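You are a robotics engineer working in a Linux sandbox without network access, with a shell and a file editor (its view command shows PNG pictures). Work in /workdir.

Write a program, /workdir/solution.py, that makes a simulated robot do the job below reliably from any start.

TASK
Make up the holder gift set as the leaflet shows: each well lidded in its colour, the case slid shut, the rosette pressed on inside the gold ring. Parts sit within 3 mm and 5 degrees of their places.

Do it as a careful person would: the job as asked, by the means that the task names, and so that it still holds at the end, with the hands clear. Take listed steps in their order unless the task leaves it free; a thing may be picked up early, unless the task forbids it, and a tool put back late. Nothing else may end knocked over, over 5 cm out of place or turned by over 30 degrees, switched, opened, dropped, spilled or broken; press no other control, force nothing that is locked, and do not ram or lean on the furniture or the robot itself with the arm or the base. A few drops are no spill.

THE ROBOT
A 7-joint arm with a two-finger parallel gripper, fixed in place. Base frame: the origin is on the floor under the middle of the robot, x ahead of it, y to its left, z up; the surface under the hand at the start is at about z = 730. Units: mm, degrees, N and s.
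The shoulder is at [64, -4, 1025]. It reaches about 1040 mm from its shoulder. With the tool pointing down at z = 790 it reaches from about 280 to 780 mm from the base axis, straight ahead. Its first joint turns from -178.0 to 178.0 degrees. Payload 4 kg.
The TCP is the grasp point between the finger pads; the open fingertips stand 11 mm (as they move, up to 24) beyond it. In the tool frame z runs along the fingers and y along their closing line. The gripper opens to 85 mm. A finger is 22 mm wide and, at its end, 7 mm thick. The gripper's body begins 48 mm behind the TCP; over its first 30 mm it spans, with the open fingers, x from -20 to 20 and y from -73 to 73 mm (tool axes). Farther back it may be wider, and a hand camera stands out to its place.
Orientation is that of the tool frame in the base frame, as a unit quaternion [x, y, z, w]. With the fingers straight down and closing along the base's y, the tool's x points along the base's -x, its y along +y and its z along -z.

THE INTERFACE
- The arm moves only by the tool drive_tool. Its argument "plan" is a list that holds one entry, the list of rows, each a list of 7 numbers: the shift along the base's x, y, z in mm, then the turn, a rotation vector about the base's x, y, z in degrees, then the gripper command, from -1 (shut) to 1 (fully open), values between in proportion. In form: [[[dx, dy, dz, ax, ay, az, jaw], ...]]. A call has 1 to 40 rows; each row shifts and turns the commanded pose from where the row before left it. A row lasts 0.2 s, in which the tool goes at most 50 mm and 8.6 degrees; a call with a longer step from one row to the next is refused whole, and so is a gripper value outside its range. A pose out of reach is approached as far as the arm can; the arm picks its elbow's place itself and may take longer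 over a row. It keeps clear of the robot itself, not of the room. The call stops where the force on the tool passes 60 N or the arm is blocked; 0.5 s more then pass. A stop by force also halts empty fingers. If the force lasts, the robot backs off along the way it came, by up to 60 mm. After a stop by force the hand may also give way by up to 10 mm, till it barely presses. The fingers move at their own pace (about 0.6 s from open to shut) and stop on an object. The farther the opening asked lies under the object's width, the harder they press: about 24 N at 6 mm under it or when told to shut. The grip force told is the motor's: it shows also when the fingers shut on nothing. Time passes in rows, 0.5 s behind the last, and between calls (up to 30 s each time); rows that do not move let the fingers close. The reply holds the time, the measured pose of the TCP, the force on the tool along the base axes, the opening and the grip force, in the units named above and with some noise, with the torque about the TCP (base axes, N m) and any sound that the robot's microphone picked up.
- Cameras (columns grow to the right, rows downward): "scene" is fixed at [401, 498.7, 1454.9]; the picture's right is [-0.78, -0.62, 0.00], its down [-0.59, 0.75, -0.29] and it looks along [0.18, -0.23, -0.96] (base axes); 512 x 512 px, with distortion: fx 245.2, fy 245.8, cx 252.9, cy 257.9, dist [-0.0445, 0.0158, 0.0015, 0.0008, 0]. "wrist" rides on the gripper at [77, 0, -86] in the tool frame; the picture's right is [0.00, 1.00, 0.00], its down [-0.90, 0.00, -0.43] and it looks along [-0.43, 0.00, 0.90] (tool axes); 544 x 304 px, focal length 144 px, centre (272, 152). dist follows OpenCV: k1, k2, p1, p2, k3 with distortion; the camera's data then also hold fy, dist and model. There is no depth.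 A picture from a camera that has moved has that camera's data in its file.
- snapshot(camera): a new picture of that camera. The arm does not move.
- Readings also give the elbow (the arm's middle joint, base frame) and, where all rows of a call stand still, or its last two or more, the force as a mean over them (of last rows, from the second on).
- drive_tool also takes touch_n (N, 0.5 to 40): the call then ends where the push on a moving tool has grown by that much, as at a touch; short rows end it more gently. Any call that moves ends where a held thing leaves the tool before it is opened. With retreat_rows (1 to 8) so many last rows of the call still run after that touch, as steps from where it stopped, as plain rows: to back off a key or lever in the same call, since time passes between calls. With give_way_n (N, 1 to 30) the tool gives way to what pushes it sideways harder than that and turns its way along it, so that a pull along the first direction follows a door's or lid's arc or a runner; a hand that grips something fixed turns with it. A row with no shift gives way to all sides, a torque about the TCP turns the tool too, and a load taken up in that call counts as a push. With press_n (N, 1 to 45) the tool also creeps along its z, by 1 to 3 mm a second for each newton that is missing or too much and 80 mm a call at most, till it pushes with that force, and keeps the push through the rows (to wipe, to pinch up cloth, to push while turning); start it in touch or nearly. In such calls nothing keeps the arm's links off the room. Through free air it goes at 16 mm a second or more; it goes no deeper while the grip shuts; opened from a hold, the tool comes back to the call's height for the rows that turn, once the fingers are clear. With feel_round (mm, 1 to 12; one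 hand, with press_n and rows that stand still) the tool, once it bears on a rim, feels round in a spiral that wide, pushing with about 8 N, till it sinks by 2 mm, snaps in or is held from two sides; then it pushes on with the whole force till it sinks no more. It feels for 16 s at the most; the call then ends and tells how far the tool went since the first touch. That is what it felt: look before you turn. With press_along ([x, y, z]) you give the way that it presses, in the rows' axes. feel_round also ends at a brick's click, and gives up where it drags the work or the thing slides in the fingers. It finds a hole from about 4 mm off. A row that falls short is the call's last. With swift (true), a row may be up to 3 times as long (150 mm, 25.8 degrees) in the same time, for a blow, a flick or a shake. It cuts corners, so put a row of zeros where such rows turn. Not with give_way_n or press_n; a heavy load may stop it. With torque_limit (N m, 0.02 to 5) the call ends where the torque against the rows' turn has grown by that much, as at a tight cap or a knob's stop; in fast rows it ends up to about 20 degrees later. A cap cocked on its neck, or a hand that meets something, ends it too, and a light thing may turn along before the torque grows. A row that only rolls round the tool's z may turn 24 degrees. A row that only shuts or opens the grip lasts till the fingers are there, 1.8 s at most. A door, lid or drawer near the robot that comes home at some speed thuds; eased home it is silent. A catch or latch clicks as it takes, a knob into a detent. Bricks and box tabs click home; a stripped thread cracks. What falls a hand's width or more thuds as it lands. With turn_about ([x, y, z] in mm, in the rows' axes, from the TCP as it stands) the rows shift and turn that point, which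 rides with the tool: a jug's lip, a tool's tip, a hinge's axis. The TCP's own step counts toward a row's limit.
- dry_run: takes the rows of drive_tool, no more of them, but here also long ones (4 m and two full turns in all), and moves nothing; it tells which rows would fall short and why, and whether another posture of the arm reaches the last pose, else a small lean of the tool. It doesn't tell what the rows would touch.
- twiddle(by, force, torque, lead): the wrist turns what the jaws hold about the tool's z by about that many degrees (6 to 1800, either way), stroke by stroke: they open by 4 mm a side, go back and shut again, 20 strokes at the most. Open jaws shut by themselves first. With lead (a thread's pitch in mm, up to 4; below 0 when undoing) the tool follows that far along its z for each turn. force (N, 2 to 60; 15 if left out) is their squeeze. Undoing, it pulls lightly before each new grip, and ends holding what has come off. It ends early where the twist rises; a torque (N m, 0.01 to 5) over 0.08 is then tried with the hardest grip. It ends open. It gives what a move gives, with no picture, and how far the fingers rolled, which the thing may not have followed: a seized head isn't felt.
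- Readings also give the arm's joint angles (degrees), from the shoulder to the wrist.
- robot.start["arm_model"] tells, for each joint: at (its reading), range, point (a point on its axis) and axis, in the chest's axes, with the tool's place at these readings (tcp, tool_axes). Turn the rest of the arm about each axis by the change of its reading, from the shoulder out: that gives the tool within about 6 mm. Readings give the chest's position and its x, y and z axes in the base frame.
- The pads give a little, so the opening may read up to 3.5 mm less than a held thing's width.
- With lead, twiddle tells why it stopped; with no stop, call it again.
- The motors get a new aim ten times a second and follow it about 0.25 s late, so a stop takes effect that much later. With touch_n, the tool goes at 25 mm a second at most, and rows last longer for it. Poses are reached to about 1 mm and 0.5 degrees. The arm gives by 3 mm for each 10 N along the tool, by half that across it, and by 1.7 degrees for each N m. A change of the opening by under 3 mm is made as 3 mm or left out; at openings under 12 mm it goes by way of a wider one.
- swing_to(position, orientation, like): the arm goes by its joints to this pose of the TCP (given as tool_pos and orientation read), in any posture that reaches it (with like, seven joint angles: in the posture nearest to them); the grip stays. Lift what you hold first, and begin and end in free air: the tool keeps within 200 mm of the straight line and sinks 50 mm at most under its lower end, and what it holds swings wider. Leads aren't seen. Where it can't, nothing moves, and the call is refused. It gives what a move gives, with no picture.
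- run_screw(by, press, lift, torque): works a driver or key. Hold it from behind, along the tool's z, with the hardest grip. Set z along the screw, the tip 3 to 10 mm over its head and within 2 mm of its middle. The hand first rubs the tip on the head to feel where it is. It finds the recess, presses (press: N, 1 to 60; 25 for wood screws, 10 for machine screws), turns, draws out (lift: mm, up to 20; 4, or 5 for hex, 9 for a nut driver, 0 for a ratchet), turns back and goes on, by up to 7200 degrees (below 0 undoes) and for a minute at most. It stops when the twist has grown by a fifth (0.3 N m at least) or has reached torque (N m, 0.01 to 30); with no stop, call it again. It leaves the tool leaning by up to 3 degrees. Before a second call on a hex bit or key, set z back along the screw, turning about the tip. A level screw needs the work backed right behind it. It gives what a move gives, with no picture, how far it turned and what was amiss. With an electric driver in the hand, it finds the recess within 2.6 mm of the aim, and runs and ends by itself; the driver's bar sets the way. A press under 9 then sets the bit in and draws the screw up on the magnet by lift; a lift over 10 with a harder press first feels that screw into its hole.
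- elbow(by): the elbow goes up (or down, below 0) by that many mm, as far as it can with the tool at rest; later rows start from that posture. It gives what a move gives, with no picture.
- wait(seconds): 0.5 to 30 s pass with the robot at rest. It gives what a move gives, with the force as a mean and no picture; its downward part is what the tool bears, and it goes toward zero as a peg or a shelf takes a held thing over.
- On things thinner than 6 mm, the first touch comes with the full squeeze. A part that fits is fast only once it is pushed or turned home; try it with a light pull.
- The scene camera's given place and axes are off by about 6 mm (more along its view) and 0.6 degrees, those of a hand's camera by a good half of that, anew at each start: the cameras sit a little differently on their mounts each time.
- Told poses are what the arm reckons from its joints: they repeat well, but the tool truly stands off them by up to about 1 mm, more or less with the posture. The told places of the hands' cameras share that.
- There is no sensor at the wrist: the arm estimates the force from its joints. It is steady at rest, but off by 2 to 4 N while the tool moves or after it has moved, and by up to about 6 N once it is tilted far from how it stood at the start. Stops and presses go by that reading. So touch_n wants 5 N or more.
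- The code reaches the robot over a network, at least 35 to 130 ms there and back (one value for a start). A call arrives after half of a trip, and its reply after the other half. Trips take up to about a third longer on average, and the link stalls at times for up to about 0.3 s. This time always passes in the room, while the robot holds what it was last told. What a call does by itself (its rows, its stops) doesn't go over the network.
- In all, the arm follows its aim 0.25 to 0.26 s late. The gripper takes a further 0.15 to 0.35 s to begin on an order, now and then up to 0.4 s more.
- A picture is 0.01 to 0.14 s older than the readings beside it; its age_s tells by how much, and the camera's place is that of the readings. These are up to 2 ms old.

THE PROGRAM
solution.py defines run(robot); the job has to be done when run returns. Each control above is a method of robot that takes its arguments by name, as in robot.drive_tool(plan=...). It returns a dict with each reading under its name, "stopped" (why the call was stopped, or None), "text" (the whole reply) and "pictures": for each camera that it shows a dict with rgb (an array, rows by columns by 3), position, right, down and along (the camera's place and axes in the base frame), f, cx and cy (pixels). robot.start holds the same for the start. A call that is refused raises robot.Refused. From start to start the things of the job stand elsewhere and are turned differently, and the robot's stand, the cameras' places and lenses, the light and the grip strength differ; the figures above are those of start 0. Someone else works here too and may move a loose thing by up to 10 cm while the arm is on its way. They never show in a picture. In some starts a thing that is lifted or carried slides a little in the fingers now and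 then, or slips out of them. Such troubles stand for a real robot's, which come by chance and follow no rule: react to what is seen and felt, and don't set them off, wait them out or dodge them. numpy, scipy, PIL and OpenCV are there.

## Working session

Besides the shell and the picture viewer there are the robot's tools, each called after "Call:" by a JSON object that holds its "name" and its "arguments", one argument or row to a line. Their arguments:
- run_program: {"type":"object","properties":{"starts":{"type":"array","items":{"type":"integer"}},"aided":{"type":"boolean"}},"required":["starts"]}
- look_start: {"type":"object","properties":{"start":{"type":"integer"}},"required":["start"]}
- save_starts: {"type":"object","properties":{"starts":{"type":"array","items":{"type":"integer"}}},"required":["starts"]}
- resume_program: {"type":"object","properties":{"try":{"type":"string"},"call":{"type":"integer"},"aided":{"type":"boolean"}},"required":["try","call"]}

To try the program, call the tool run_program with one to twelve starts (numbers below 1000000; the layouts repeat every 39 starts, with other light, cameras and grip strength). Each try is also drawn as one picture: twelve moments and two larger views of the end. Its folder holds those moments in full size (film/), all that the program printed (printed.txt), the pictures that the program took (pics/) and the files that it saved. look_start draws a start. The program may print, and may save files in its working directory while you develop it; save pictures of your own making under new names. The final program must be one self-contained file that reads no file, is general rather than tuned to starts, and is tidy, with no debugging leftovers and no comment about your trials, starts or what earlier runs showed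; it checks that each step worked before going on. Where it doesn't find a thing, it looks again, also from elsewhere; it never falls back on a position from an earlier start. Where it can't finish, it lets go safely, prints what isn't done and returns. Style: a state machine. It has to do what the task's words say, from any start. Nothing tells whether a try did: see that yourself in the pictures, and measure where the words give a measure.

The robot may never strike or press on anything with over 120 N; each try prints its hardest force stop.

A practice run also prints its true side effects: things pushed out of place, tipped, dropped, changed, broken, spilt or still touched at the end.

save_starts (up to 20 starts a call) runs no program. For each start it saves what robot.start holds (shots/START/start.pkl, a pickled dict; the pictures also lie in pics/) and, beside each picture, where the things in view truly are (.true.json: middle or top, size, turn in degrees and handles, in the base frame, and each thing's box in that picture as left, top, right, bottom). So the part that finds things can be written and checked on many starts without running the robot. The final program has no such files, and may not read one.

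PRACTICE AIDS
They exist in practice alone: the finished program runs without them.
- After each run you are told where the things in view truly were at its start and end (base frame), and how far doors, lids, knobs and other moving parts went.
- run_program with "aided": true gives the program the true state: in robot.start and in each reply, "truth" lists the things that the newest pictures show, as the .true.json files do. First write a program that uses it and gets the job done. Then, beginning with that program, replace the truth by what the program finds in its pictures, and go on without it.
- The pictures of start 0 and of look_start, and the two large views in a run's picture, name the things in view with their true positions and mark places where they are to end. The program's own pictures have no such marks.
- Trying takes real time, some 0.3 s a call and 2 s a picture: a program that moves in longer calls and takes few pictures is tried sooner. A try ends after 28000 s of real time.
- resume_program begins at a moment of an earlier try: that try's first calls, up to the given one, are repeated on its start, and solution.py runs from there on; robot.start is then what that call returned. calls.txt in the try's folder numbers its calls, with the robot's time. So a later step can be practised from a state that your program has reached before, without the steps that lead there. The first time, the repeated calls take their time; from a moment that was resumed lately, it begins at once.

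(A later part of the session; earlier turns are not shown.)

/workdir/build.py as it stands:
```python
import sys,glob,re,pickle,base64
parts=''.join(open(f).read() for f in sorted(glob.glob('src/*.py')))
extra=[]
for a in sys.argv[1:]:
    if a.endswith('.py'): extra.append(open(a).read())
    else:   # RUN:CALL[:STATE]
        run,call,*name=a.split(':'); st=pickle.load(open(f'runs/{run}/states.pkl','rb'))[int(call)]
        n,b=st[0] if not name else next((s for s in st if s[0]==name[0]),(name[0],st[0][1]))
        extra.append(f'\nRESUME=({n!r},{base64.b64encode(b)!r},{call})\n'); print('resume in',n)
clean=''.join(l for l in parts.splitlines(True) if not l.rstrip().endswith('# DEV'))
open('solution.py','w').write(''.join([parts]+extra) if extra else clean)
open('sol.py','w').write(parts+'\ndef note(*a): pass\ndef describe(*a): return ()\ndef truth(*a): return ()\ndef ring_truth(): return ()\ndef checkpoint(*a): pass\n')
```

```bash
cd /workdir; python3 build.py; wc solution.py; sed -n 1,460p solution.py
```

```text
  2114  12880 103709 solution.py
"""Make up the holder gift set: blocks into the case, a lid on each well, cover slid shut, rosette on.

The program is a state machine (see Job).  Everything is located with the hand camera, by fitting
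edge models of the parts to its pictures.  Units: mm, degrees, N.
"""
import functools
import itertools

import cv2
import numpy as np
from scipy.spatial.transform import Rotation

X, Y, Z = np.eye(3)

# Robot
SHOULDER = np.array([60.0, 0.0, 1025.0])
WRIST_TO_TCP = 309.5
FOLD, REACH = 255.0, 716.0    # how near to the shoulder and how far from it the wrist centre may be
INNER_RADIUS = 330.0          # paths keep this far from the first joint's axis
MAX_ROLL = 150.0              # of the hand from the arm's heading, to stay within the last joint's range
FULL_OPENING = 85.0
TABLE = 730.0

# The set.  The case's x points to its open end; the cover's x points to its lip, from the middle of the gold ring.
CASE_SIZE = (122.0, 65.1, 73.0)           # half length, half width, height
SILL, FELT, FLOOR = 61.6, 12.0, 6.3       # heights of the open end's wall, the insert and the pockets' floor
POCKETS = (-70.1, 0.0, 70.1)
BLOCK_SIZE = (46.0, 22.5, 32.6)
WELL, WELL_RADIUS = 21.5, 19.5            # a well's axis from the block's middle, and its radius
PLUG, DISC, KNOB = 6.5, 9.5, 25.6         # heights on a knobbed lid
COVER_ENDS, PLATE = (-112.5, 121.7), 4.0
LIP = (110.1, 53.7, 15.1)                 # inner face, half length, height
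ROSETTE_SIZE = (19.75, 21.0)              # middle to a side of its eight-sided foot, height


# ---------------------------------------------------------------- geometry

def wrap(angle, period=360.0):
    return (angle + period / 2) % period - period / 2


def turn(vector):
    return Rotation.from_rotvec(np.asarray(vector, float), degrees=True).as_matrix()


def turn_of(matrix):
    return Rotation.from_matrix(matrix).as_rotvec(degrees=True)


def heading(vector):
    return float(np.degrees(np.arctan2(vector[1], vector[0])))


def bearing(point):
    """Direction of a point as seen from the shoulder."""
    return heading(point - SHOULDER)


def gap(a, b):
    """Level distance between two points."""
    return float(np.linalg.norm((a - b)[:2]))


class Pose:
    """A rigid placement: position p and axes R."""

    def __init__(self, p=(0, 0, 0), R=np.eye(3)):
        self.p = np.array(p, float)
        self.R = np.array(R, float)

    def __matmul__(self, other):
        return Pose(self(other.p), self.R @ other.R)

    def __call__(self, points):
        return np.asarray(points, float) @ self.R.T + self.p

    def inverse(self):
        return Pose(-self.p @ self.R, self.R.T)

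    def shifted(self, shift):
        return Pose(self.p + shift, self.R)

    def nudged(self, step):
        """Shifted by step[:3] and turned by step[3:], both in the pose's own axes."""
        return self @ Pose(step[:3], turn(step[3:6]))

    @property
    def yaw(self):
        return heading(self.R[:, 0])

    @property
    def tilt(self):
        return float(np.degrees(np.arccos(np.clip(self.R[2, 2], -1, 1))))

    def levelled(self, z=None):
        return flat(self.p[0], self.p[1], self.p[2] if z is None else z, self.yaw)


def flat(x, y, z, yaw=0.0):
    return Pose((x, y, z), turn(Z * yaw))


def table_at(point):
    return flat(point[0], point[1], TABLE)


CAMERA = Pose((77.0, 0.0, -87.7), turn(Y * -25.5) @ turn(Z * 90))     # in the tool frame


def hand_axes(yaw, pitch=0.0, lean=0.0):
    """Fingers down, camera on the side `yaw`; pitch tips the fingers that way, lean tips them along the jaws."""
    return turn(Z * yaw) @ turn(Y * -pitch) @ turn(X * (180 + lean))


def stretch(hand):
    """Distance of the wrist centre from the shoulder."""
    return float(np.linalg.norm(hand(Z * -WRIST_TO_TCP) - SHOULDER))


def roll_of(hand):
    return wrap(hand.yaw - bearing(hand.p))


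def within_reach(hand):
    """The pose, moved level toward the shoulder or away from it as far as the arm demands."""
    arm = hand(Z * -WRIST_TO_TCP) - SHOULDER
    level = np.hypot(arm[0], arm[1])
    limits = np.sqrt(np.maximum(np.square([FOLD - 4, REACH + 4]) - arm[2] ** 2, 0))
    return hand.shifted((np.clip(level, *limits) / level - 1) * arm * (1, 1, 0))


# ---------------------------------------------------------------- arm

class Arm:
    """Moves the hand.  `pose` is where it last read; `aim` is the commanded pose, from which rows count."""

    def __init__(self, robot):
        self.robot = robot
        self.jaw = 1.0
        self.note(robot.start)

    def note(self, reply):
        self.aim = self.pose = Pose(reply["tool_pos"], Rotation.from_quat(reply["orientation"]).as_matrix())
        self.opening, self.squeeze = reply["gripper_width"], reply["grasp_force"]
        self.force = np.array(reply["wrist_force"])
        return not reply["stopped"]

    def drive(self, rows, **options):
        """Rows of shift and turn.  False if the arm was stopped."""
        aim = self.aim
        for row in rows:
            aim = Pose(aim.p + row[:3], turn(row[3:]) @ aim.R)
        done = self.note(self.robot.drive_tool(plan=[[[*map(float, row), self.jaw] for row in rows]], **options))
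        miss = aim.inverse() @ self.pose
        if done and "press_n" not in options and np.linalg.norm(miss.p) < 2.5:
            self.aim = aim.nudged(0.3 * np.r_[miss.p, turn_of(miss.R)])
        return done

    def follow(self, poses, **options):
        """One row to each pose.  False if the arm was stopped or fell short."""
        for first in range(0, len(poses), 40):
            batch = poses[first:first + 40]
            rows = [[*(b.p - a.p), *turn_of(b.R @ a.R.T)] for a, b in zip([self.aim] + batch, batch)]
            if not self.drive(rows, **options):
                return False
            miss = self.pose.inverse() @ batch[-1]
            if np.linalg.norm(miss.p) > 9 or np.linalg.norm(turn_of(miss.R)) > 4:
                return False
        return True

    @staticmethod
    def path(start, goal, step, spin, about):
        """Poses from start to goal, along which the point `about` of the tool frame goes straight.

        The hand rolls the way that its last joint allows, and a level load stays level.
        """
        yaws = [bearing(pose.p) + roll_of(pose) for pose in (start, goal)]
        first, last = (turn(Z * -pose.yaw) @ pose.R for pose in (start, goal))
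        tipping = turn_of(last @ first.T)
        inner = min(INNER_RADIUS, gap(start.p, SHOULDER), gap(goal.p, SHOULDER)) if gap(start.p, goal.p) > 250 else 0

        def at(share):
            axes = turn(Z * np.interp(share, (0, 1), yaws)) @ turn(share * tipping) @ first
            p = start(about) + share * (goal(about) - start(about)) - axes @ about
            p[:2] = SHOULDER[:2] + (p - SHOULDER)[:2] * max(1, inner / gap(p, SHOULDER))
            return within_reach(Pose(p, axes))

        shares = np.linspace(0, 1, 21)
        poses = [at(share) for share in shares]
        effort = np.cumsum([0] + [max(np.linalg.norm(b.p - a.p) / step, np.linalg.norm(turn_of(b.R @ a.R.T)) / spin, 1e-6)
                                  for a, b in zip(poses, poses[1:])])
        count = int(np.ceil(effort[-1]))
        levels = np.cumsum([0.35] + [1] * count + [0.35] if count > 2 else [1] * count)
        return [at(share) for share in np.interp(levels / levels[-1] * effort[-1], effort, shares)]

    def move(self, *goals, step=36.0, spin=7.0, about=np.zeros(3), **options):
        poses, start = [], self.aim
        for goal in goals:
            poses += self.path(start, goal, step, spin, about)
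            start = goal
        return self.follow(poses, **options)

    def shift(self, vector, step=20.0, **options):
        """A straight move without any turn."""
        count = int(np.clip(np.ceil(np.linalg.norm(vector) / step), 1, 40))
        return self.drive([[*np.divide(vector, count), 0, 0, 0]] * count, **options)

    def set_jaws(self, opening):
        """The opening that the next rows ask for."""
        self.jaw = float(np.clip(2 * opening / FULL_OPENING - 1, -1, 1))

    def grip(self, opening):
        self.set_jaws(opening)
        return self.drive(np.zeros((4, 6)))

    def mean_squeeze(self):
        readings = [self.squeeze] + [self.robot.wait(seconds=0.5)["grasp_force"] for _ in range(3)]
        return float(np.mean(readings))

    def press(self, force, rows, **options):
        """Push straight down with a steady force."""
        return self.drive(np.zeros((rows, 6)), press_n=force, press_along=[0, 0, -1], **options)

    def stir(self, radius, force):
        """Push down lightly while going round a small circle."""
        spots = [np.zeros(3)] + [turn(Z * angle) @ (X * radius) for angle in range(0, 361, 45)] + [np.zeros(3)] * 2
        return self.drive([[*step, 0, 0, 0] for step in np.diff(spots, axis=0)], press_n=force, press_along=[0, 0, -1])

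    def unwind(self, goal):
        """Go to a pose with the elbow up and the last joint in the middle of its range."""
        posture = [bearing(goal.p), 25.0, 0.0, 85.0, 0.0, 70.0, 0.0]
        try:
            self.note(self.robot.swing_to(position=goal.p.tolist(), like=posture,
                                          orientation=Rotation.from_matrix(goal.R).as_quat().tolist()))
        except self.robot.Refused:
            self.move(goal)


# ---------------------------------------------------------------- shapes

class Box:
    """A block of material, for tests of clearance and of what hides what."""

    def __init__(self, pose, half):
        self.pose, self.half = pose, np.array(half, float)

    @classmethod
    def between(cls, low, high):
        return cls(Pose(np.add(low, high) / 2), np.abs(np.subtract(high, low)) / 2)

    @classmethod
    def link(cls, start, end, thickness, width):
        """A link of the gripper between two points (y, z) of the tool frame."""
        span = np.subtract(end, start)
        pose = Pose((0, *np.add(start, end) / 2), turn(X * heading(span)))
        return cls(pose, (width / 2, np.linalg.norm(span) / 2, thickness / 2))

    def placed(self, pose):
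        return type(self)(pose @ self.pose, self.half)

    def lattice(self, spacing=np.inf):
        """Points on the faces; by default the corners."""
        axes = [np.linspace(-1, 1, 2 + int(2 * half / spacing)) for half in self.half]
        points = np.array(list(itertools.product(*axes)))
        return self.pose(points[np.abs(points).max(1) == 1] * self.half)

    def distance(self, points):
        excess = np.abs(self.pose.inverse()(points)) - self.half
        return np.linalg.norm(np.maximum(excess, 0), axis=1) + np.minimum(excess.max(1), 0)

    def entry(self, eye, rays, inset=0.0):
        """After how many of its lengths each ray from the eye enters."""
        eye, rays = self.pose.inverse()(eye), rays @ self.pose.R + 1e-9
        low, high = (inset - self.half - eye) / rays, (self.half - inset - eye) / rays
        near, far = np.maximum(np.minimum(low, high).max(1), 0), np.maximum(low, high).min(1)
        return np.where(near < far, near, np.inf)

    def hides(self, points, eye):
        return self.entry(eye, points - eye, 0.5) < 1


class Drum(Box):
    """The upright cylinder inside a box."""

    def distance(self, points):
        points = self.pose.inverse()(points)
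        excess = np.c_[np.hypot(points[:, 0], points[:, 1]) - self.half[0], np.abs(points[:, 2]) - self.half[2]]
        return np.linalg.norm(np.maximum(excess, 0), axis=1) + np.minimum(excess.max(1), 0)


class Holder(Box):
    """A box with two wells in its top."""

    def distance(self, points):
        x, y, z = self.pose.inverse()(points).T
        return np.maximum(super().distance(points), np.minimum(WELL_RADIUS - np.hypot(np.abs(x) - WELL, y), z + 8))


def fingertip(opening):
    """How far the fingertips stand beyond the TCP."""
    return np.sqrt(57.0 ** 2 - (opening / 2 - 6) ** 2) - 32.7


def fingers(opening):
    tip, inner, links = fingertip(opening), opening / 2, []
    for side in (-1, 1):
        joint = (side * (inner + 24), tip - 52)
        links += [Box.link((side * (inner + 3.75), tip), (side * (inner + 3.75), tip - 38), 7.5, 22),
                  Box.link((side * (inner + 5), tip - 38), joint, 10, 27),
                  Box.link((side * (inner + 7.7), tip - 41), (side * 12.7, -77), 12, 39),
                  Box.link(joint, (side * 60, -78), 14, 27)]
    return links


HAND_BODY = [Box.between((-20, -30, -78), (20, 30, -48)), Box.between((-38, -45, -320), (38, 45, -78)),
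             Box.between((50, -21, -115), (100, 21, -75))]

# Colour weights that rise on going into a surface.
WARM, RED, GREEN, OCHRE = (1, 0, -1), (1, -1, 0), (-1, 1, 0), (0, 1, -1)
YELLOW, BRIGHT, WHITE, NOT_RED = (0.5, 0.5, -1), (0.4, 0.4, 0.2), (0, 0.3, 0.7), (-0.3, 1, -0.3)


class Outline:
    """Points along a thing's edges.  Across an edge, toward `inward`, the colour measure `tint` rises.

    An edge with `side` 1 or -1 counts only while the camera is, or is not, on its inward side.
    """

    FIELDS = ("point", "along", "inward", "tint", "side")

    def __init__(self, point, along, inward, tint, side=0):
        self.point = np.array(point, float)
        self.along, self.inward, self.tint = (np.broadcast_to(v, self.point.shape) for v in (along, inward, tint))
        self.side = np.broadcast_to(side, len(self.point))

    @classmethod
    def line(cls, start, end, inward, tint, spacing=7.0, side=0):
        span = np.subtract(end, start)
        length = np.linalg.norm(span)
        steps = np.linspace(3, length - 3, 2 + int((length - 6) / spacing))
        return cls(start + np.outer(steps, span / length), span / length, inward, tint, side)

    @classmethod
    def ring(cls, centre, radius, sense, tint, count, side=0):
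        """sense 1: the measure is higher inside."""
        outward = np.array([turn(Z * 360 * k / count)[:, 0] for k in range(count)])
        return cls(centre + radius * outward, np.cross(Z, outward), -sense * outward, tint, side)

    @classmethod
    def join(cls, pieces):
        return cls(*(np.concatenate([getattr(piece, field) for piece in pieces]) for field in cls.FIELDS))

    def placed(self, pose):
        return Outline(pose(self.point), self.along @ pose.R.T, self.inward @ pose.R.T, self.tint, self.side)


class Kind:
    """A sort of thing: its edges, its material, and the plain top face by which it is searched for."""

    def __init__(self, name, face, details, solids, period, rest=0.0, in_hand=None):
        self.name, self.solids, self.period = name, solids, period
        self.face = Outline.join(face)
        self.outline = Outline.join(face + details)
        self.in_hand = in_hand or self.outline         # the edges that show well under the hand
        self.rest = rest                  # height of its origin over what it stands on


def case_kind():
    (a, b, top), face, details, solids = CASE_SIZE, [], [], []
    x, y = a - 9.0, b - 9.7
    for s in (-1, 1):
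        face += [Outline.line((-a, s * b, top), (a, s * b, top), -s * Y, WARM),
                 Outline.line((-x, s * y, top), (a, s * y, top), s * Y, OCHRE)]
        details.append(Outline.line((a, s * b, top), (a, s * y, top), -X, WARM))
        solids.append(Box.between((-a, s * y, 0), (a, s * b, top)))
        for centre, (z, side) in itertools.product(POCKETS, ((FELT + 0.5, -1), (FLOOR + 1, 1))):
            details += [Outline.line((centre + s * 23.6, -47.3, z), (centre + s * 23.6, 47.3, z), -s * X, NOT_RED, 9, side),
                        Outline.line((centre - 23.6, s * 47.3, z), (centre + 23.6, s * 47.3, z), -s * Y, NOT_RED, 9, side)]
    for s, z, edges in ((-1, top, face), (1, SILL, details)):
        edges += [Outline.line((s * a, -y, z), (s * a, y, z), -s * X, WARM, 5),
                  Outline.line((s * x, -y, z), (s * x, y, z), s * X, OCHRE, 5)]
        solids.append(Box.between((s * x, -y, 0), (s * a, y, z)))
    return Kind("case", face, details, solids, 360)


def block_kind():
    (a, b, top), face = BLOCK_SIZE, []
    for s in (-1, 1):
        face += [Outline.line((-a, s * b, top), (a, s * b, top), -s * Y, BRIGHT),
                 Outline.line((s * a, -b, top), (s * a, b, top), -s * X, BRIGHT),
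                 Outline.ring((s * WELL, 0, top), WELL_RADIUS, -1, BRIGHT, 24)]
    return Kind("block", face, [], [Holder.between((-a, -b, 0), (a, b, top))], 180)


def lid_kind(name, tint):
    face = [Outline.ring((0, 0, DISC), 20.8, 1, tint, 60, side=1), Outline.ring((0, 0, PLUG), 20.8, 1, tint, 60, side=-1)]
    solids = [Drum.between((-7, -7, DISC), (7, 7, KNOB)), Drum.between((-21, -21, 0), (21, 21, DISC))]
    return Kind(name, face, [Outline.ring((0, 0, KNOB), 5.3, 1, BRIGHT, 24)], solids, 0,
                in_hand=Outline.ring((0, 0, DISC), 20.8, 1, tint, 150))


PETALS = [flat(x, y, 0, yaw) for x in (-88, -66, -44, 44, 66, 88) for y in (-33, -11, 11, 33) for yaw in (45, 135, 225, 315)]


def cover_kind():
    (front, back), b, (lip, lip_b, lip_top) = COVER_ENDS, 59.7, LIP
    face = [Outline.line((front, 5 - b, 0), (front, b - 5, 0), X, WARM, 5),
            Outline.line((lip, -lip_b, lip_top), (lip, lip_b, lip_top), X, RED),
            Outline.line((back, -lip_b, lip_top), (back, lip_b, lip_top), -X, RED)]
    details = []
    for s in (-1, 1):
        face.append(Outline.line((front + 6, s * b, 0), (back, s * b, 0), -s * Y, WARM))
        details.append(Outline.line((lip, s * lip_b, lip_top), (back, s * lip_b, lip_top), -s * Y, RED, 3))
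    petal = Outline([(6.5, -2, 0), (6.5, 2, 0)], X, [-Y, Y], WARM)
    details += [petal.placed(pose) for pose in PETALS]
    solids = [Box.between((lip, -lip_b, 0), (back, lip_b, lip_top)), Box.between((front, -b, -PLATE), (back, b, 0))]
    return Kind("cover", face, details, solids, 360, rest=12.0)


def rosette_kind():
    face = [Outline.ring((0, 0, 7), 20, 1, WARM, 32)]
    return Kind("rosette", face, [], [Drum.between((-22, -22, 0), (22, 22, ROSETTE_SIZE[1]))], 45)


def leaflet_kind():
    """A sheet on a stand; its origin is the middle of its foot, and it leans back along y."""
    face = [Outline.line((-210, 0, 0), (210, 0, 0), Y, WHITE)]
    details = [Outline.line((s * 210, 0, 0), SHEET((s * 210, 297, 0)), -s * X, WHITE) for s in (-1, 1)]
    return Kind("leaflet", face, details, [Box.between((-212, 0, -30), (212, 297, 0)).placed(SHEET)], 360)


SHEET = Pose(R=turn(X * 63))
CASE, BLOCK, COVER, ROSETTE, LEAFLET = case_kind(), block_kind(), cover_kind(), rosette_kind(), leaflet_kind()
EDGE = Kind("table edge", [Outline.line((-130, 0, 0), (130, 0, 0), Y, BRIGHT, 4)], [], [], 360)
STOPS = Box.between((-CASE_SIZE[0] - 13, -CASE_SIZE[1] - 13, 0), (CASE_SIZE[0] + 13, CASE_SIZE[1] + 13, 12))
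FITTINGS = Kind("pocket floors", [CASE.face], [], [Box.between((-113, -55, 0), (113, 55, FLOOR))], 360)
FELT_INSERT = Kind("felt", [CASE.face], [], [Box.between((x - 11, -55, 0), (x + 11, 55, FELT)) for x in (-105, -35, 35, 105)] +
                   [Box.between((-113, y - 4, 0), (113, y + 4, FELT)) for y in (-51.5, 51.5)], 360)
CASE_BULK = Box.between((-CASE_SIZE[0], -CASE_SIZE[1], 0), CASE_SIZE)
LIDS = {"red": lid_kind("red lid", RED), "yellow": lid_kind("yellow lid", YELLOW), "green": lid_kind("green lid", GREEN)}
TABLE_TOP = Box.between((-2000, -2000, 0), (2000, 2000, TABLE))


class Thing:
    def __init__(self, kind, pose, score=1.0):
        self.kind, self.pose, self.score = kind, pose, score

    @property
    def solids(self):
        return [solid.placed(self.pose) for solid in self.kind.solids]

    def turned(self, yaw):
        return Thing(self.kind, self.pose @ flat(0, 0, 0, yaw), self.score)


# ---------------------------------------------------------------- sight

class Eye:
    """What has been learnt about the hand camera: how it sits on its mount, the table's colour and the case's hue."""
```

Call:
{"name": "run_program", "arguments": {
  "starts": [100,101,102]
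}}

```text
start 100: the program ran to its end; ended at 494 s after 284 calls; force stops 0; side effects: none; picture: runs/081_start100/film.png
truly, at the start (base frame, mm): waxed holder block middle [254.0, 423.0, 746.0], turned 34.0 degrees; waxed holder block middle [388.0, 518.0, 746.0], turned 99.0 degrees; waxed holder block middle [321.0, 345.0, 746.0], turned 50.0 degrees; knobbed lid middle [368.0, 228.0, 743.0], turned 130.0 degrees; knobbed lid middle [500.0, 216.0, 743.0], turned 111.0 degrees; knobbed lid middle [522.0, 128.0, 743.0], turned -79.0 degrees; knobbed lid middle [478.0, 295.0, 743.0], turned 147.0 degrees; knobbed lid middle [715.0, 202.0, 743.0], turned -2.0 degrees; knobbed lid middle [442.0, 173.0, 743.0], turned -28.0 degrees; sliding fretwork lid middle [756.0, -10.0, 748.0], turned 150.0 degrees; stick-on rosette middle [201.0, 521.0, 740.0], turned 164.0 degrees; presentation case middle [561.0, 391.0, 766.0], turned -45.0 degrees
truly, at the end (base frame, mm): waxed holder block middle [511.0, 441.0, 752.0], turned 45.0 degrees; waxed holder block middle [609.0, 343.0, 752.0], turned 45.0 degrees; knobbed lid middle [594.0, 328.0, 775.0], turned 130.0 degrees; knobbed lid middle [624.0, 358.0, 775.0], turned -65.0 degrees; knobbed lid middle [495.0, 426.0, 775.0], turned 162.0 degrees; knobbed lid middle [525.0, 456.0, 774.0], turned -12.0 degrees; sliding fretwork lid middle [564.0, 389.0, 802.0], turned -45.0 degrees; stick-on rosette middle [559.0, 393.0, 806.0], turned -37.0 degrees; presentation case middle [560.0, 392.0, 766.0], turned -45.0 degrees; leaflet middle [847.0, 437.0, 863.0], turned -53.0 degrees

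start 101: the program ran to its end; ended at 537 s after 306 calls; force stops 0; side effects: none; picture: runs/081_start101/film.png
truly, at the start (base frame, mm): waxed holder block middle [448.0, 540.0, 746.0], turned -129.0 degrees; waxed holder block middle [338.0, 424.0, 746.0], turned 81.0 degrees; waxed holder block middle [399.0, 345.0, 746.0], turned 42.0 degrees; knobbed lid middle [337.0, 283.0, 743.0], turned -45.0 degrees; knobbed lid middle [528.0, 132.0, 743.0], turned -41.0 degrees; knobbed lid middle [583.0, 191.0, 743.0], turned -111.0 degrees; knobbed lid middle [278.0, 488.0, 743.0], turned -124.0 degrees; knobbed lid middle [478.0, 258.0, 743.0], turned 167.0 degrees; knobbed lid middle [744.0, 224.0, 743.0], turned -127.0 degrees; sliding fretwork lid middle [666.0, 4.0, 752.0], turned -45.0 degrees; stick-on rosette middle [396.0, 618.0, 740.0], turned 33.0 degrees; wooden collar middle [136.0, 590.0, 754.0], turned -49.0 degrees; narrow ribbon reel middle [95.0, 631.0, 763.0], turned 130.0 degrees; narrow ribbon reel middle [54.0, 672.0, 763.0], turned 130.0 degrees; narrow ribbon reel middle [13.0, 713.0, 763.0], turned 130.0 degrees
truly, at the end (base frame, mm): waxed holder block middle [610.0, 343.0, 752.0], turned -135.0 degrees; waxed holder block middle [561.0, 392.0, 752.0], turned 45.0 degrees; waxed holder block middle [511.0, 441.0, 752.0], turned 45.0 degrees; knobbed lid middle [527.0, 457.0, 775.0], turned -35.0 degrees; knobbed lid middle [496.0, 426.0, 774.0], turned -11.0 degrees; knobbed lid middle [626.0, 359.0, 775.0], turned 168.0 degrees; knobbed lid middle [595.0, 328.0, 775.0], turned -112.0 degrees; sliding fretwork lid middle [564.0, 389.0, 802.0], turned -45.0 degrees; stick-on rosette middle [559.0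, 393.0, 806.0], turned -134.0 degrees; presentation case middle [560.0, 392.0, 766.0], turned -45.0 degrees; leaflet middle [815.0, 457.0, 863.0], turned -32.0 degrees

start 102: the program ran to its end; ended at 509 s after 289 calls; force stops 0; side effects: none; picture: runs/081_start102/film.png
truly, at the start (base frame, mm): waxed holder block middle [388.0, 553.0, 746.0], turned -155.0 degrees; waxed holder block middle [298.0, 447.0, 746.0], turned 58.0 degrees; waxed holder block middle [351.0, 384.0, 746.0], turned 33.0 degrees; knobbed lid middle [377.0, 302.0, 743.0], turned 179.0 degrees; knobbed lid middle [459.0, 249.0, 743.0], turned -30.0 degrees; knobbed lid middle [501.0, 187.0, 743.0], turned -48.0 degrees; knobbed lid middle [466.0, 398.0, 743.0], turned 24.0 degrees; knobbed lid middle [516.0, 339.0, 743.0], turned -11.0 degrees; knobbed lid middle [670.0, 331.0, 743.0], turned -155.0 degrees; sliding fretwork lid middle [711.0, 151.0, 749.0], turned -118.0 degrees; stick-on rosette middle [373.0, 705.0, 740.0], turned -169.0 degrees; wooden collar middle [136.0, 660.0, 754.0], turned -49.0 degrees; narrow ribbon reel middle [95.0, 701.0, 763.0], turned 130.0 degrees; narrow ribbon reel middle [54.0, 742.0, 763.0], turned 130.0 degrees
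truly, at the end (base frame, mm): waxed holder block middle [609.0, 414.0, 752.0], turned -135.0 degrees; waxed holder block middle [510.0, 512.0, 752.0], turned 45.0 degrees; waxed holder block middle [558.0, 462.0, 752.0], turned 45.0 degrees; knobbed lid middle [526.0, 527.0, 775.0], turned 179.0 degrees; knobbed lid middle [496.0, 497.0, 775.0], turned -13.0 degrees; knobbed lid middle [625.0, 429.0, 775.0], turned 6.0 degrees; knobbed lid middle [593.0, 399.0, 775.0], turned -110.0 degrees; sliding fretwork lid middle [563.0, 459.0, 802.0], turned -45.0 degrees; stick-on rosette middle [558.0, 462.0, 806.0], turned -180.0 degrees; presentation case middle [560.0, 462.0, 766.0], turned -45.0 degrees; leaflet middle [681.0, 659.0, 863.0], turned -45.0 degrees
```

```bash
cd /workdir; for s in 100 101 102; do echo "== $s"; cat runs/081_start$s/printed.txt | cut -c1-200 | tail; ls runs/081_start$s runs/081_start$s/film; done; sed -n 460,900p solution.py
```

```text
== 100
runs/081_start100:
calls.txt
film
film.png
pics
printed.txt
solution.py

runs/081_start100/film:
00_0s.png
01_30s.png
02_62s.png
03_83s.png
04_104s.png
05_132s.png
06_168s.png
07_212s.png
08_264s.png
09_329s.png
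10_409s.png
11_494s.png
== 101
runs/081_start101:
calls.txt
film
film.png
pics
printed.txt
solution.py

runs/081_start101/film:
00_0s.png
01_28s.png
02_62s.png
03_88s.png
04_109s.png
05_138s.png
06_186s.png
07_232s.png
08_288s.png
09_360s.png
10_458s.png
11_537s.png
== 102
runs/081_start102:
calls.txt
film
film.png
pics
printed.txt
solution.py

runs/081_start102/film:
00_0s.png
01_28s.png
02_57s.png
03_80s.png
04_104s.png
05_137s.png
06_175s.png
07_224s.png
08_279s.png
09_348s.png
10_433s.png
11_509s.png

    def __init__(self):
        self.mount = np.zeros(6)
        self.grey = self.case_hue = None


class View:
    """One picture of the hand camera, in units of the table's colour."""

    def __init__(self, picture, eye, opening, margin=4):
        axes = np.array([picture["right"], picture["down"], picture["along"]], float).T
        self.told = Pose(picture["position"], Rotation.from_matrix(axes).as_matrix())
        self.hand = self.told @ CAMERA.inverse()
        self.eye, self.f = eye, picture["f"]
        self.centre = np.array([picture["cx"], picture["cy"]]) - 0.5
        self.clear = np.zeros(picture["rgb"].shape[:2], np.uint8)
        self.clear[3:-30, 3:-3] = 1
        for link in fingers(opening) + HAND_BODY[:1]:
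            self.block_out(link.placed(self.hand), margin)
        rgb = picture["rgb"].astype(np.float32)
        self.grey = self.table_colour(rgb) if eye.grey is None else eye.grey
        self.image = rgb / self.grey

    @property
    def camera(self):
        return self.told.nudged(self.eye.mount)

    def table_colour(self, rgb):
        """The commonest plain colour on the upper half of the picture."""
        pixels = rgb[:len(rgb) // 2:3, ::3].reshape(-1, 3)
        colour = np.median(pixels, axis=0)
        for spread in (0.3, 0.2, 0.12):
            near = np.abs(pixels / np.maximum(colour, 1) - 1).max(1) < spread
            colour = np.median(pixels[near], axis=0) if near.any() else colour
        return np.maximum(colour, 1)

    def pixels(self, local):
        """Where points given in the camera's frame show."""
        return self.f * local[..., :2] / np.maximum(local[..., 2:], 1.0) + self.centre

    def project(self, points):
        return self.pixels(self.camera.inverse()(points))

    def block_out(self, solid, margin):
        corners = self.camera.inverse()(solid.lattice(10))
        corners = corners[corners[:, 2] > 15]
        if len(corners):
            hull = cv2.convexHull(self.pixels(corners).round().astype(np.int32))
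            cv2.fillConvexPoly(self.clear, hull, 0)
            cv2.polylines(self.clear, [hull], True, 0, 2 * margin)

    def shows(self, pixels):
        size = np.array(self.clear.shape[::-1]) - 1
        columns, rows = np.moveaxis(np.clip(pixels.round(), 0, size).astype(int), -1, 0)
        return self.clear[rows, columns] > 0

    def sample(self, pixels):
        pixels = np.clip(pixels, -9, 9999).astype(np.float32)
        return cv2.remap(self.image, pixels[..., 0], pixels[..., 1], cv2.INTER_CUBIC, borderMode=cv2.BORDER_REPLICATE)

    def sees(self, points, blockers=()):
        seen = self.shows(self.project(points))
        for solid in blockers:
            seen &= ~solid.hides(points, self.camera.p)
        return seen

    def colours(self, points, blockers=()):
        """The colours at those of the points that are in view."""
        return self.sample(self.project(points)[None])[0][self.sees(points, blockers)]

    def plan(self, frame, radius, cell, blockers=()):
        """The picture laid onto the plane z = 0 of a frame (rows along y), and where it holds."""
        steps = np.arange(-int(radius / cell), int(radius / cell) + 1) * cell
        points = frame(np.stack([*np.meshgrid(steps, steps), np.zeros((len(steps),) * 2)], -1))
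        return self.sample(self.project(points)), self.sees(points.reshape(-1, 3), blockers).reshape(points.shape[:2]), steps

    def edges(self, outline, local, solids, reach):
        """Look for the outline's edges, within `reach` pixels of where the pose `local` (camera frame) puts them.

        Gives the points' numbers, the pixels found, the directions across, and how many points were in view.
        """
        eye = local.inverse().p
        points = local(outline.point)
        pixels = self.pixels(points)
        along, inward = (self.pixels(points + 0.2 * way @ local.R.T) - pixels for way in (outline.along, outline.inward))
        along /= np.linalg.norm(along, axis=1, keepdims=True) + 1e-9
        across = along[:, ::-1] * (-1, 1)
        width = (inward * across).sum(1)
        across *= np.sign(width)[:, None]
        seen = (points[:, 2] > 20) & self.shows(pixels) & (np.abs(width) > 0.03)
        seen &= outline.side * ((eye - outline.point) * outline.inward).sum(1) >= 0
        for solid in solids:
            seen &= ~solid.hides(outline.point, eye)

        steps = np.arange(-reach - 1.5, reach + 1.6, 0.5)
        line = pixels[:, None] + steps[:, None] * across[:, None]
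        profile = sum(self.sample(line + k * along[:, None]) for k in (-1, 0, 1)) / 3
        profile = (profile * outline.tint[:, None]).sum(2)
        slope = (profile[:, 4:] + profile[:, 3:-1] - profile[:, 1:-3] - profile[:, :-4]) / 3
        before, peak, after, steps = slope[:, :-2], slope[:, 1:-1], slope[:, 2:], steps[3:-3]
        merit = np.where((peak >= before) & (peak > after) & (peak > 0.04), peak * np.exp(-0.8 * (steps / reach) ** 2), 0)
        numbers = np.flatnonzero(seen & (merit.max(1) > 0))
        best = numbers, merit[numbers].argmax(1)
        offset = steps[best[1]] + 0.25 * (before[best] - after[best]) / (before[best] + after[best] - 2 * peak[best])
        return numbers, pixels[numbers] + offset[:, None] * across[numbers], across[numbers], int(seen.sum())


def fit_edges(views, outline, solids, place, spread, reaches):
    """Find x such that the outline, at place(x, k) in the camera frame of view k, lies on the pictures' edges.

    `spread` tells how far each entry of x may be from zero.  Also gives the share of edge points that agree.
    """
    spread = np.array(spread, float)
    free = np.flatnonzero(spread)
    x = np.zeros(len(spread))

    def misses(x):
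        return np.concatenate([((view.pixels(place(x, k)(outline.point[numbers])) - pixels) * across).sum(1)
                               for k, (view, (numbers, pixels, across, _)) in enumerate(zip(views, found))])

    for reach in reaches:
        found = [view.edges(outline, place(x, k), solids, reach) for k, view in enumerate(views)]
        miss = misses(x)
        if len(miss) < 10:
            return x, 0.0
        slopes = np.array([misses(x + 0.01 * np.eye(len(x))[k]) - miss for k in free]).T / 0.01
        prior, step = 0.5 / spread[free] ** 2, np.zeros(len(free))
        for tolerance in (0.6 * reach, 0.3 * reach, 0.2 * reach, 0.2 * reach):
            weighted = slopes.T / (1 + ((miss + slopes @ step) / tolerance) ** 2)
            step = -np.linalg.solve(weighted @ slopes + np.diag(prior), weighted @ miss + prior * x[free])
        x[free] += step
    in_view = sum(count for *_, count in found)
    return x, float((np.abs(misses(x)) < 0.8).sum() / max(in_view, 0.25 * len(outline.point)))


def refine(thing, views, spread, reaches=(4, 3, 2, 2), blockers=(), outline=None, pivot=None):
    """The thing with its pose fitted to the views; it may shift and turn by `spread` in the pivot's axes."""
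    pivot = pivot or thing.pose
    rest = pivot.inverse() @ thing.pose
    cameras = [view.camera.inverse() for view in views]
    solids = thing.kind.solids + [solid.placed(thing.pose.inverse()) for solid in blockers]
    x, score = fit_edges(views, outline or thing.kind.outline, solids,
                         lambda x, k: cameras[k] @ pivot.nudged(x) @ rest, spread, reaches)
    return Thing(thing.kind, pivot.nudged(x) @ rest, score)


def calibrate(case, views):
    """Fit the camera's mount and the case together, to views from different sides."""
    def place(x, k):
        sway = np.r_[x[12 + 3 * k:15 + 3 * k], 0, 0, 0]
        return views[k].told.nudged(x[6:12] + sway).inverse() @ case.pose.nudged(x[:6])

    spread = [15, 15, 0, 0, 0, 3] + [3.0] * 3 + [0.4] * 3 + [0.4] * 3 * len(views)
    x, score = fit_edges(views, CASE.outline, CASE.solids, place, spread, (9, 7, 5, 4, 3, 2, 2, 2))
    return Thing(CASE, case.pose.nudged(x[:6]), score), x[6:12]


def search(view, kind, ground, radius, cell, count, least, blockers=()):
    """Poses on the plane z = 0 of `ground`, within a radius of its origin, at which the kind's top face shows best."""
    face = kind.face
    top = np.median(face.point[:, 2])
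    frame = ground @ Pose(Z * (kind.rest + top))
    size = int(np.linalg.norm(face.point[:, :2], axis=1).max() / cell) + 2
    image, clear, steps = view.plan(frame, radius + size * cell, cell, blockers)
    tints, groups = np.unique(face.tint, axis=0, return_inverse=True)
    slopes = []
    for tint in tints:
        measure = cv2.GaussianBlur(image @ tint.astype(np.float32), (0, 0), 0.9)
        slope = np.array(np.gradient(measure))[::-1]
        slopes.append(slope * clear / np.maximum(np.linalg.norm(slope, axis=0), 0.04))

    yaws = np.arange(0, kind.period or 1, max(4.0, 100.0 / size))
    scores = np.zeros((len(yaws), *clear.shape), np.float32)
    for score, yaw in zip(scores, yaws):
        turned = face.placed(flat(0, 0, 0, yaw))
        columns, rows = (turned.point[:, :2] / cell).round().astype(int).T + size
        for group, axis in itertools.product(range(len(tints)), range(2)):
            kernel = np.zeros((2 * size + 1,) * 2, np.float32)
            np.add.at(kernel, (rows, columns), turned.inward[:, axis] * (groups.ravel() == group) / len(rows))
            score += cv2.filter2D(slopes[group][axis], -1, kernel, borderType=cv2.BORDER_CONSTANT)

    best = scores.max(0) * (np.hypot(*np.meshgrid(steps, steps)) <= radius)
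    rows, columns = np.nonzero((best > least) & (best == cv2.dilate(best, np.ones((7, 7)))))
    order = np.argsort(-best[rows, columns])[:count]
    return [Thing(kind, frame @ flat(steps[c], steps[r], -top, yaws[scores[:, r, c].argmax()]), best[r, c])
            for r, c in zip(rows[order], columns[order])]


# ---------------------------------------------------------------- finding things

def fretwork(cell):
    """How the cover's plate looks from above, roughly."""
    xs, ys = (np.arange(-int(half / cell), int(half / cell) + 1) * cell for half in (102, 48))
    points = np.array([(x, y, 0) for y in ys for x in xs])
    holes = sum(np.exp(-(((petal.inverse()(points) - (6.5, 0, 0)) / (4.5, 2.6, 1)) ** 2).sum(1)) for petal in PETALS)
    return -holes.reshape(len(ys), len(xs)).astype(np.float32)


FRETWORK_CELL = 1.5
FRETWORK = fretwork(FRETWORK_CELL)


def match_fretwork(view, cover, slack):
    """The cover, slid in its own plane by up to `slack` to where the fretwork agrees best; scored by that."""
    image, clear, steps = view.plan(cover.pose, 102 + slack, FRETWORK_CELL)
    measure = image @ np.float32((0.8, 0.2, -0.7))
    margin = (len(steps) - len(FRETWORK)) // 2 - int(slack / FRETWORK_CELL)
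    weight = clear.astype(np.float32)
    mean = cv2.GaussianBlur(measure * weight, (0, 0), 14) / (cv2.GaussianBlur(weight, (0, 0), 14) + 1e-3)
    scores = cv2.matchTemplate(((measure - mean) * weight)[margin:-margin], FRETWORK, cv2.TM_CCOEFF_NORMED)
    _, score, _, where = cv2.minMaxLoc(scores)
    shift = (where - (np.array(scores.shape[::-1]) - 1) / 2) * FRETWORK_CELL
    return Thing(COVER, cover.pose.nudged([*shift, 0, 0, 0, 0]), score)


def settle_cover(cover, view, blockers):
    """Fit a roughly known cover: by its rim, then by its fretwork, which also scores it."""
    cover = refine(cover, [view], (15, 15, 6, 4, 4, 5), (7, 5, 4, 3), blockers, COVER.face)
    cover = match_fretwork(view, cover, 24)
    if cover.score > 0.12:
        cover = refine(cover, [view], (4, 4, 5, 3, 3, 2), (3, 2, 2, 1.5), blockers)
    return match_fretwork(view, cover, 0)


def lip_evidence(view, cover, blockers):
    """How well the rim, and the redder wood of the lip, agree with the cover lying this way round."""
    colours = view.colours(cover.pose([(LIP[0] + 5, y, LIP[2]) for y in range(-45, 46, 10)]), blockers)
    reddish = (colours[:, 1] < 0.72 * colours[:, 0]).sum() - 0.5 * len(colours)
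    return reddish / 20 + refine(cover, [view], (0.1, 0, 0, 0, 0, 0), (2,), blockers, COVER.face).score


def find_covers(view, ground, radius, blockers):
    guesses = search(view, COVER, ground, radius, 4.0, 5, 0.4, blockers)
    guesses += [Thing(COVER, guess.pose @ Pose(R=turn(Y * slope))) for guess in guesses[:2] for slope in (-5, 5)]
    guesses += [guess.turned(180) for guess in guesses]
    best = max((settle_cover(guess, view, blockers) for guess in guesses), key=lambda cover: cover.score, default=None)
    if best is None or best.score < 0.5:
        return []
    local = ground.inverse() @ best.pose
    if local.tilt > 20 or abs(local.p[2] - COVER.rest) > 26:
        return []
    return [max((best, best.turned(180)), key=lambda cover: lip_evidence(view, cover, blockers))]


def rings(radii, z):
    return np.concatenate([Outline.ring((0, 0, z), radius, 1, BRIGHT, 20).point for radius in radii])


def shades(colours):
    """Hue (-180 to 180), saturation and value."""
    hsv = cv2.cvtColor(np.maximum(colours, 0).reshape(1, -1, 3), cv2.COLOR_RGB2HSV).reshape(colours.shape)
    return wrap(hsv[..., 0]), hsv[..., 1], hsv[..., 2]


def bare(colours):
    _, saturation, value = shades(colours)
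    return (saturation < 0.15) & (value > 0.55) & (value < 1.2)


def stands_on_table(view, thing, radius, blockers):
    """Tells a thing from a printed picture of it."""
    colours = view.colours(thing.pose(rings((radius, radius + 6), 0)), blockers + thing.solids)
    return len(colours) >= 8 and bare(colours).mean() > 0.4


def round_kind(view, pose, blockers):
    """Which of the round things has the colours seen at this pose."""
    points = pose(rings((10, 13, 16), DISC))
    colours = view.colours(points, blockers)
    if len(colours) < 20:
        return None
    hue, saturation, value = shades(colours)
    roughness = np.median(np.abs(np.diff(value)) / np.maximum(value[1:] + value[:-1], 0.01) * 2)
    hue, saturation, value = np.median([hue, saturation, value], axis=1)
    if -18 < hue < 12 and saturation > 0.4 and value > 0.6:
        return LIDS["red"]
    if 105 < hue < 165 and saturation > 0.24:
        return LIDS["green"]
    if 39 < hue < 62 and saturation > 0.5 and roughness < 0.075 and value > 0.8:
        return LIDS["yellow"]
    if 35.5 < hue < 50 and saturation > 0.45 and roughness > 0.085:
        return ROSETTE
    return None


def find_lids(view, ground, radius, blockers):
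    lids = []
    for kind in LIDS.values():
        for guess in search(view, kind, ground, radius, 2.0, 12, 0.55, blockers):
            lid = refine(guess, [view], (5, 5, 0, 0, 0, 0), (3, 2, 2), blockers, kind.face)
            if lid.score > 0.55 and round_kind(view, lid.pose, blockers + lid.solids[:1]) is kind:
                lids.append(lid)
    return [lid for lid in lids if stands_on_table(view, lid, 32, blockers)]


def off_colour(image, background):
    """How far the colour, whatever its brightness, is from that of the pixels marked as background."""
    tone = image / np.maximum(image.sum(2, keepdims=True), 0.05)
    return np.linalg.norm(tone - np.median(tone[background], axis=0), axis=2)


def centre_rosette(view, rosette):
    """Move the pose to the middle of the patch that differs in colour from the table."""
    pose = rosette.pose
    for _ in range(3):
        image, _, steps = view.plan(pose.shifted(Z * 7), 26, 0.5)
        x, y = np.meshgrid(steps, steps)
        distance = np.hypot(x, y)
        contrast = off_colour(image, (distance > 24) & (distance < 26))
        patch = (distance < 13) | (distance < 25.5) & (contrast > 0.5 * np.median(contrast[distance < 17]))
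        pose = pose.nudged([x[patch].mean(), y[patch].mean(), 0, 0, 0, 0])
    return Thing(ROSETTE, pose, rosette.score)


PETAL_SHARE = np.interp(np.hypot(*np.mgrid[-30:30.1:0.5, -30:30.1:0.5]), (19, 27), (1, 0)).astype(np.float32)


def rosette_on_cover(view, cover):
    """The rosette's place in the cover's frame, or None: where it best explains what is yellower or brighter than the wood."""
    image, clear, steps = view.plan(cover.pose.shifted(Z * 6), 105, 0.5)
    x, y = np.meshgrid(steps, steps)
    radius = np.hypot(x, y)
    around = (radius > 30) & (radius < 33)
    contrast, glare = off_colour(image, around), image[..., 1] / np.median(image[around][:, 1])
    wood = (clear & (np.abs(y) < 52) & ((radius < 24) | (radius > 29.5))).astype(np.float32)       # without the gold ring

    _, density, _, spot = cv2.minMaxLoc(cv2.blur(wood * (contrast > 0.06) * (glare > 0.55), (60, 60)))
    if density < 0.35:
        return None
    distance = np.hypot(x - steps[spot[0]], y - steps[spot[1]])
    gold = (contrast > 0.5 * np.median(contrast[distance < 15])) | (glare > 1.2)
    fit = 2 * cv2.filter2D(wood * gold, -1, PETAL_SHARE) - cv2.filter2D(wood, -1, PETAL_SHARE ** 2)
    return np.r_[steps[list(cv2.minMaxLoc(fit, (distance < 14).astype(np.uint8))[3])], 0]


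def find_rosettes(view, ground, radius, blockers):
    guesses = search(view, ROSETTE, ground, radius, 2.0, 12, 0.6, blockers)
    return [centre_rosette(view, guess) for guess in guesses
            if round_kind(view, guess.pose, blockers) is ROSETTE and stands_on_table(view, guess, 32, blockers)]


def find_blocks(view, ground, radius, blockers):
    blocks = [refine(guess, [view], (5, 5, 0, 0, 0, 5), (3, 2, 2), blockers)
              for guess in search(view, BLOCK, ground, radius, 2.0, 6, 0.55, blockers)]
    return [block for block in blocks if block.score > 0.87 and stands_on_table(view, block, 58, blockers)]


def find_case(view):
    guesses = search(view, CASE, table_at(view.camera.p), 450, 3.5, 3, 0.4)
    cases = [refine(guess, [view], (15, 15, 8, 0, 0, 5), (5, 4, 3, 2, 2)) for guess in guesses]
    for case in sorted(cases, key=lambda case: -case.score):
        felt = view.colours(case.pose([(x, y, FELT) for x in (-35, 35) for y in range(-40, 41, 8)]), case.solids)
        if case.score > 0.45 and len(felt) >= 6 and np.mean(felt[:, 1] < 0.45 * felt[:, 0]) > 0.7:
            return Thing(CASE, case.pose.levelled(TABLE))
    return None


def find_leaflets(view, bench, blockers):
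    """Sheets that stand behind the case and face the robot."""
    leaflets = []
    for guess in search(view, LEAFLET, table_at(view.camera.p), 650, 6.0, 14, 0.6, blockers):
        local = bench.inverse() @ guess.pose
        paper = view.colours(guess.pose(SHEET([(x, 15, 0) for x in range(-200, 201, 10)])))
        table = view.colours(guess.pose([(x, -10, 0) for x in range(-200, 201, 10)]))
        if (abs(local.yaw) < 25 and CASE_SIZE[1] < local.p[1] < 350 and min(len(paper), len(table)) >= 10
                and bare(table).mean() > 0.5 and np.median(paper.min(1)) > 1.15 * np.median(table)):
            leaflets.append(refine(guess, [view], (40, 8, 0, 0, 0, 4), (8, 6, 4, 3, 2), blockers))
    return [leaflet for leaflet in leaflets if leaflet.score > 0.55]


def find_edge(view, bench):
    """The bench's frame, moved toward the robot as far as the clearest step from table to floor."""
    image, clear, steps = view.plan(bench, 450, 3.0)
    slope = np.gradient(cv2.GaussianBlur(image.mean(2), (0, 0), 1.0), axis=0)
    steepness = [np.median(row[seen]) if seen.sum() > 60 and y < -CASE_SIZE[1] - 30 else 0 for row, seen, y in zip(slope, clear, steps)]
    return bench @ Pose(Y * steps[np.argmax(steepness)])


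def distinct(things, apart):
    """Of things that lie closer than `apart`, only the best."""
    kept = []
    for thing in sorted(things, key=lambda thing: -thing.score):
        if all(gap(thing.pose.p, other.pose.p) > apart for other in kept):
            kept.append(thing)
    return kept


FINDERS = {BLOCK: find_blocks, COVER: find_covers, ROSETTE: find_rosettes, **dict.fromkeys(LIDS.values(), find_lids)}


# ---------------------------------------------------------------- finding fallen parts

WOOD, PAINT, RIM = range(3)


class Skin:
    """Points on a thing's surface.  Each has a normal, as long as the area that it stands for, and a look."""

    def __init__(self, middle, face, hull, patches):
        self.middle, self.face, self.hull = middle, face, hull - middle
        self.point, self.normal, self.look = (np.concatenate(column) for column in zip(*patches))
        self.point = self.point - self.middle

    @staticmethod
    def patch(points, normal, area, look):
        return np.array(points, float), np.broadcast_to(normal, np.shape(points)) * area / len(points), np.full(len(points), look)

    @classmethod
    def band(cls, centre, radius, outward, upward, width, look, count=14):
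        ring = Outline.ring(centre, radius, -1, BRIGHT, count)
        return cls.patch(ring.point, ring.inward * outward + Z * upward, 2 * np.pi * radius * width, look)


def block_skin():
    half, patches = np.multiply(BLOCK_SIZE, (1, 1, 0.5)), []
    for axis, side in itertools.product(np.eye(3), (-1, 1)):
        for inset, look, area in ((3.5, WOOD, 4 * half.prod() / (half @ axis)), (0, RIM, 30 * half @ (1 - axis))):
            points = Box(Pose(Z * half[2] + side * axis * half), (half - inset) * (1 - axis)).lattice(13)
            points = np.unique(points, axis=0)
            border = (np.abs(points - Z * half[2]) > half - 0.1).sum(1) > 1
            patches.append(Skin.patch(points[border] if look == RIM else points, side * axis, area, look))
    patches += [Skin.band((x, 0, BLOCK_SIZE[2]), WELL_RADIUS, 0, 1, 9, RIM, 18) for x in (-WELL, WELL)]
    return Skin(Z * half[2], 4 * half[0] * half[1], BLOCK.solids[0].lattice(30), patches)


def lid_skin():
    """Normals are bent away from where the disc would hide the point."""
    bands = ((KNOB, 4, 0, 1, 6, PAINT, 5), (22, 6.5, 1, 0.4, 7, PAINT, 8), (15, 6.5, 0.8, 0.7, 7, PAINT, 8),
             (DISC + 1, 12, 0, 1, 7, PAINT, 10), (DISC, 18.5, 0, 1, 5, PAINT), (8, 21, 1, 0, 5, PAINT, 20), (PLUG, 20.5, 0.7, -0.7, 3, PAINT, 20),
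             (3, 18.5, 1, -0.3, 6, WOOD), (0, 16, 0, -1, 6, WOOD), (0, 8, 0, -1, 11, WOOD, 8),
             (DISC, 21, 0, 1, 4, RIM), (0, 18.5, 0, -1, 4, RIM), (KNOB - 0.5, 6, 0, 1, 12, RIM, 10))
    return Skin(Z * 9, np.pi * 21 ** 2, rings([20], 8), [Skin.band(Z * z, *band) for z, *band in bands])


SKINS = {BLOCK: block_skin(), **dict.fromkeys(LIDS.values(), lid_skin())}
QUARTER_TURNS = Rotation.create_group("O").as_matrix()
WOODEN = (BLOCK, COVER, ROSETTE, FITTINGS, *LIDS.values())
# Hue and its spread, least and most saturation, and what else has that colour.
PAINTS = {LIDS["red"]: (-3, 15, 0.35, 2, (FELT_INSERT,)), LIDS["yellow"]: (47, 13, 0.55, 2, (ROSETTE,)),
          LIDS["green"]: (115, 55, 0.15, 2, ()), BLOCK: (0, 0, 0, 0, ())}
```

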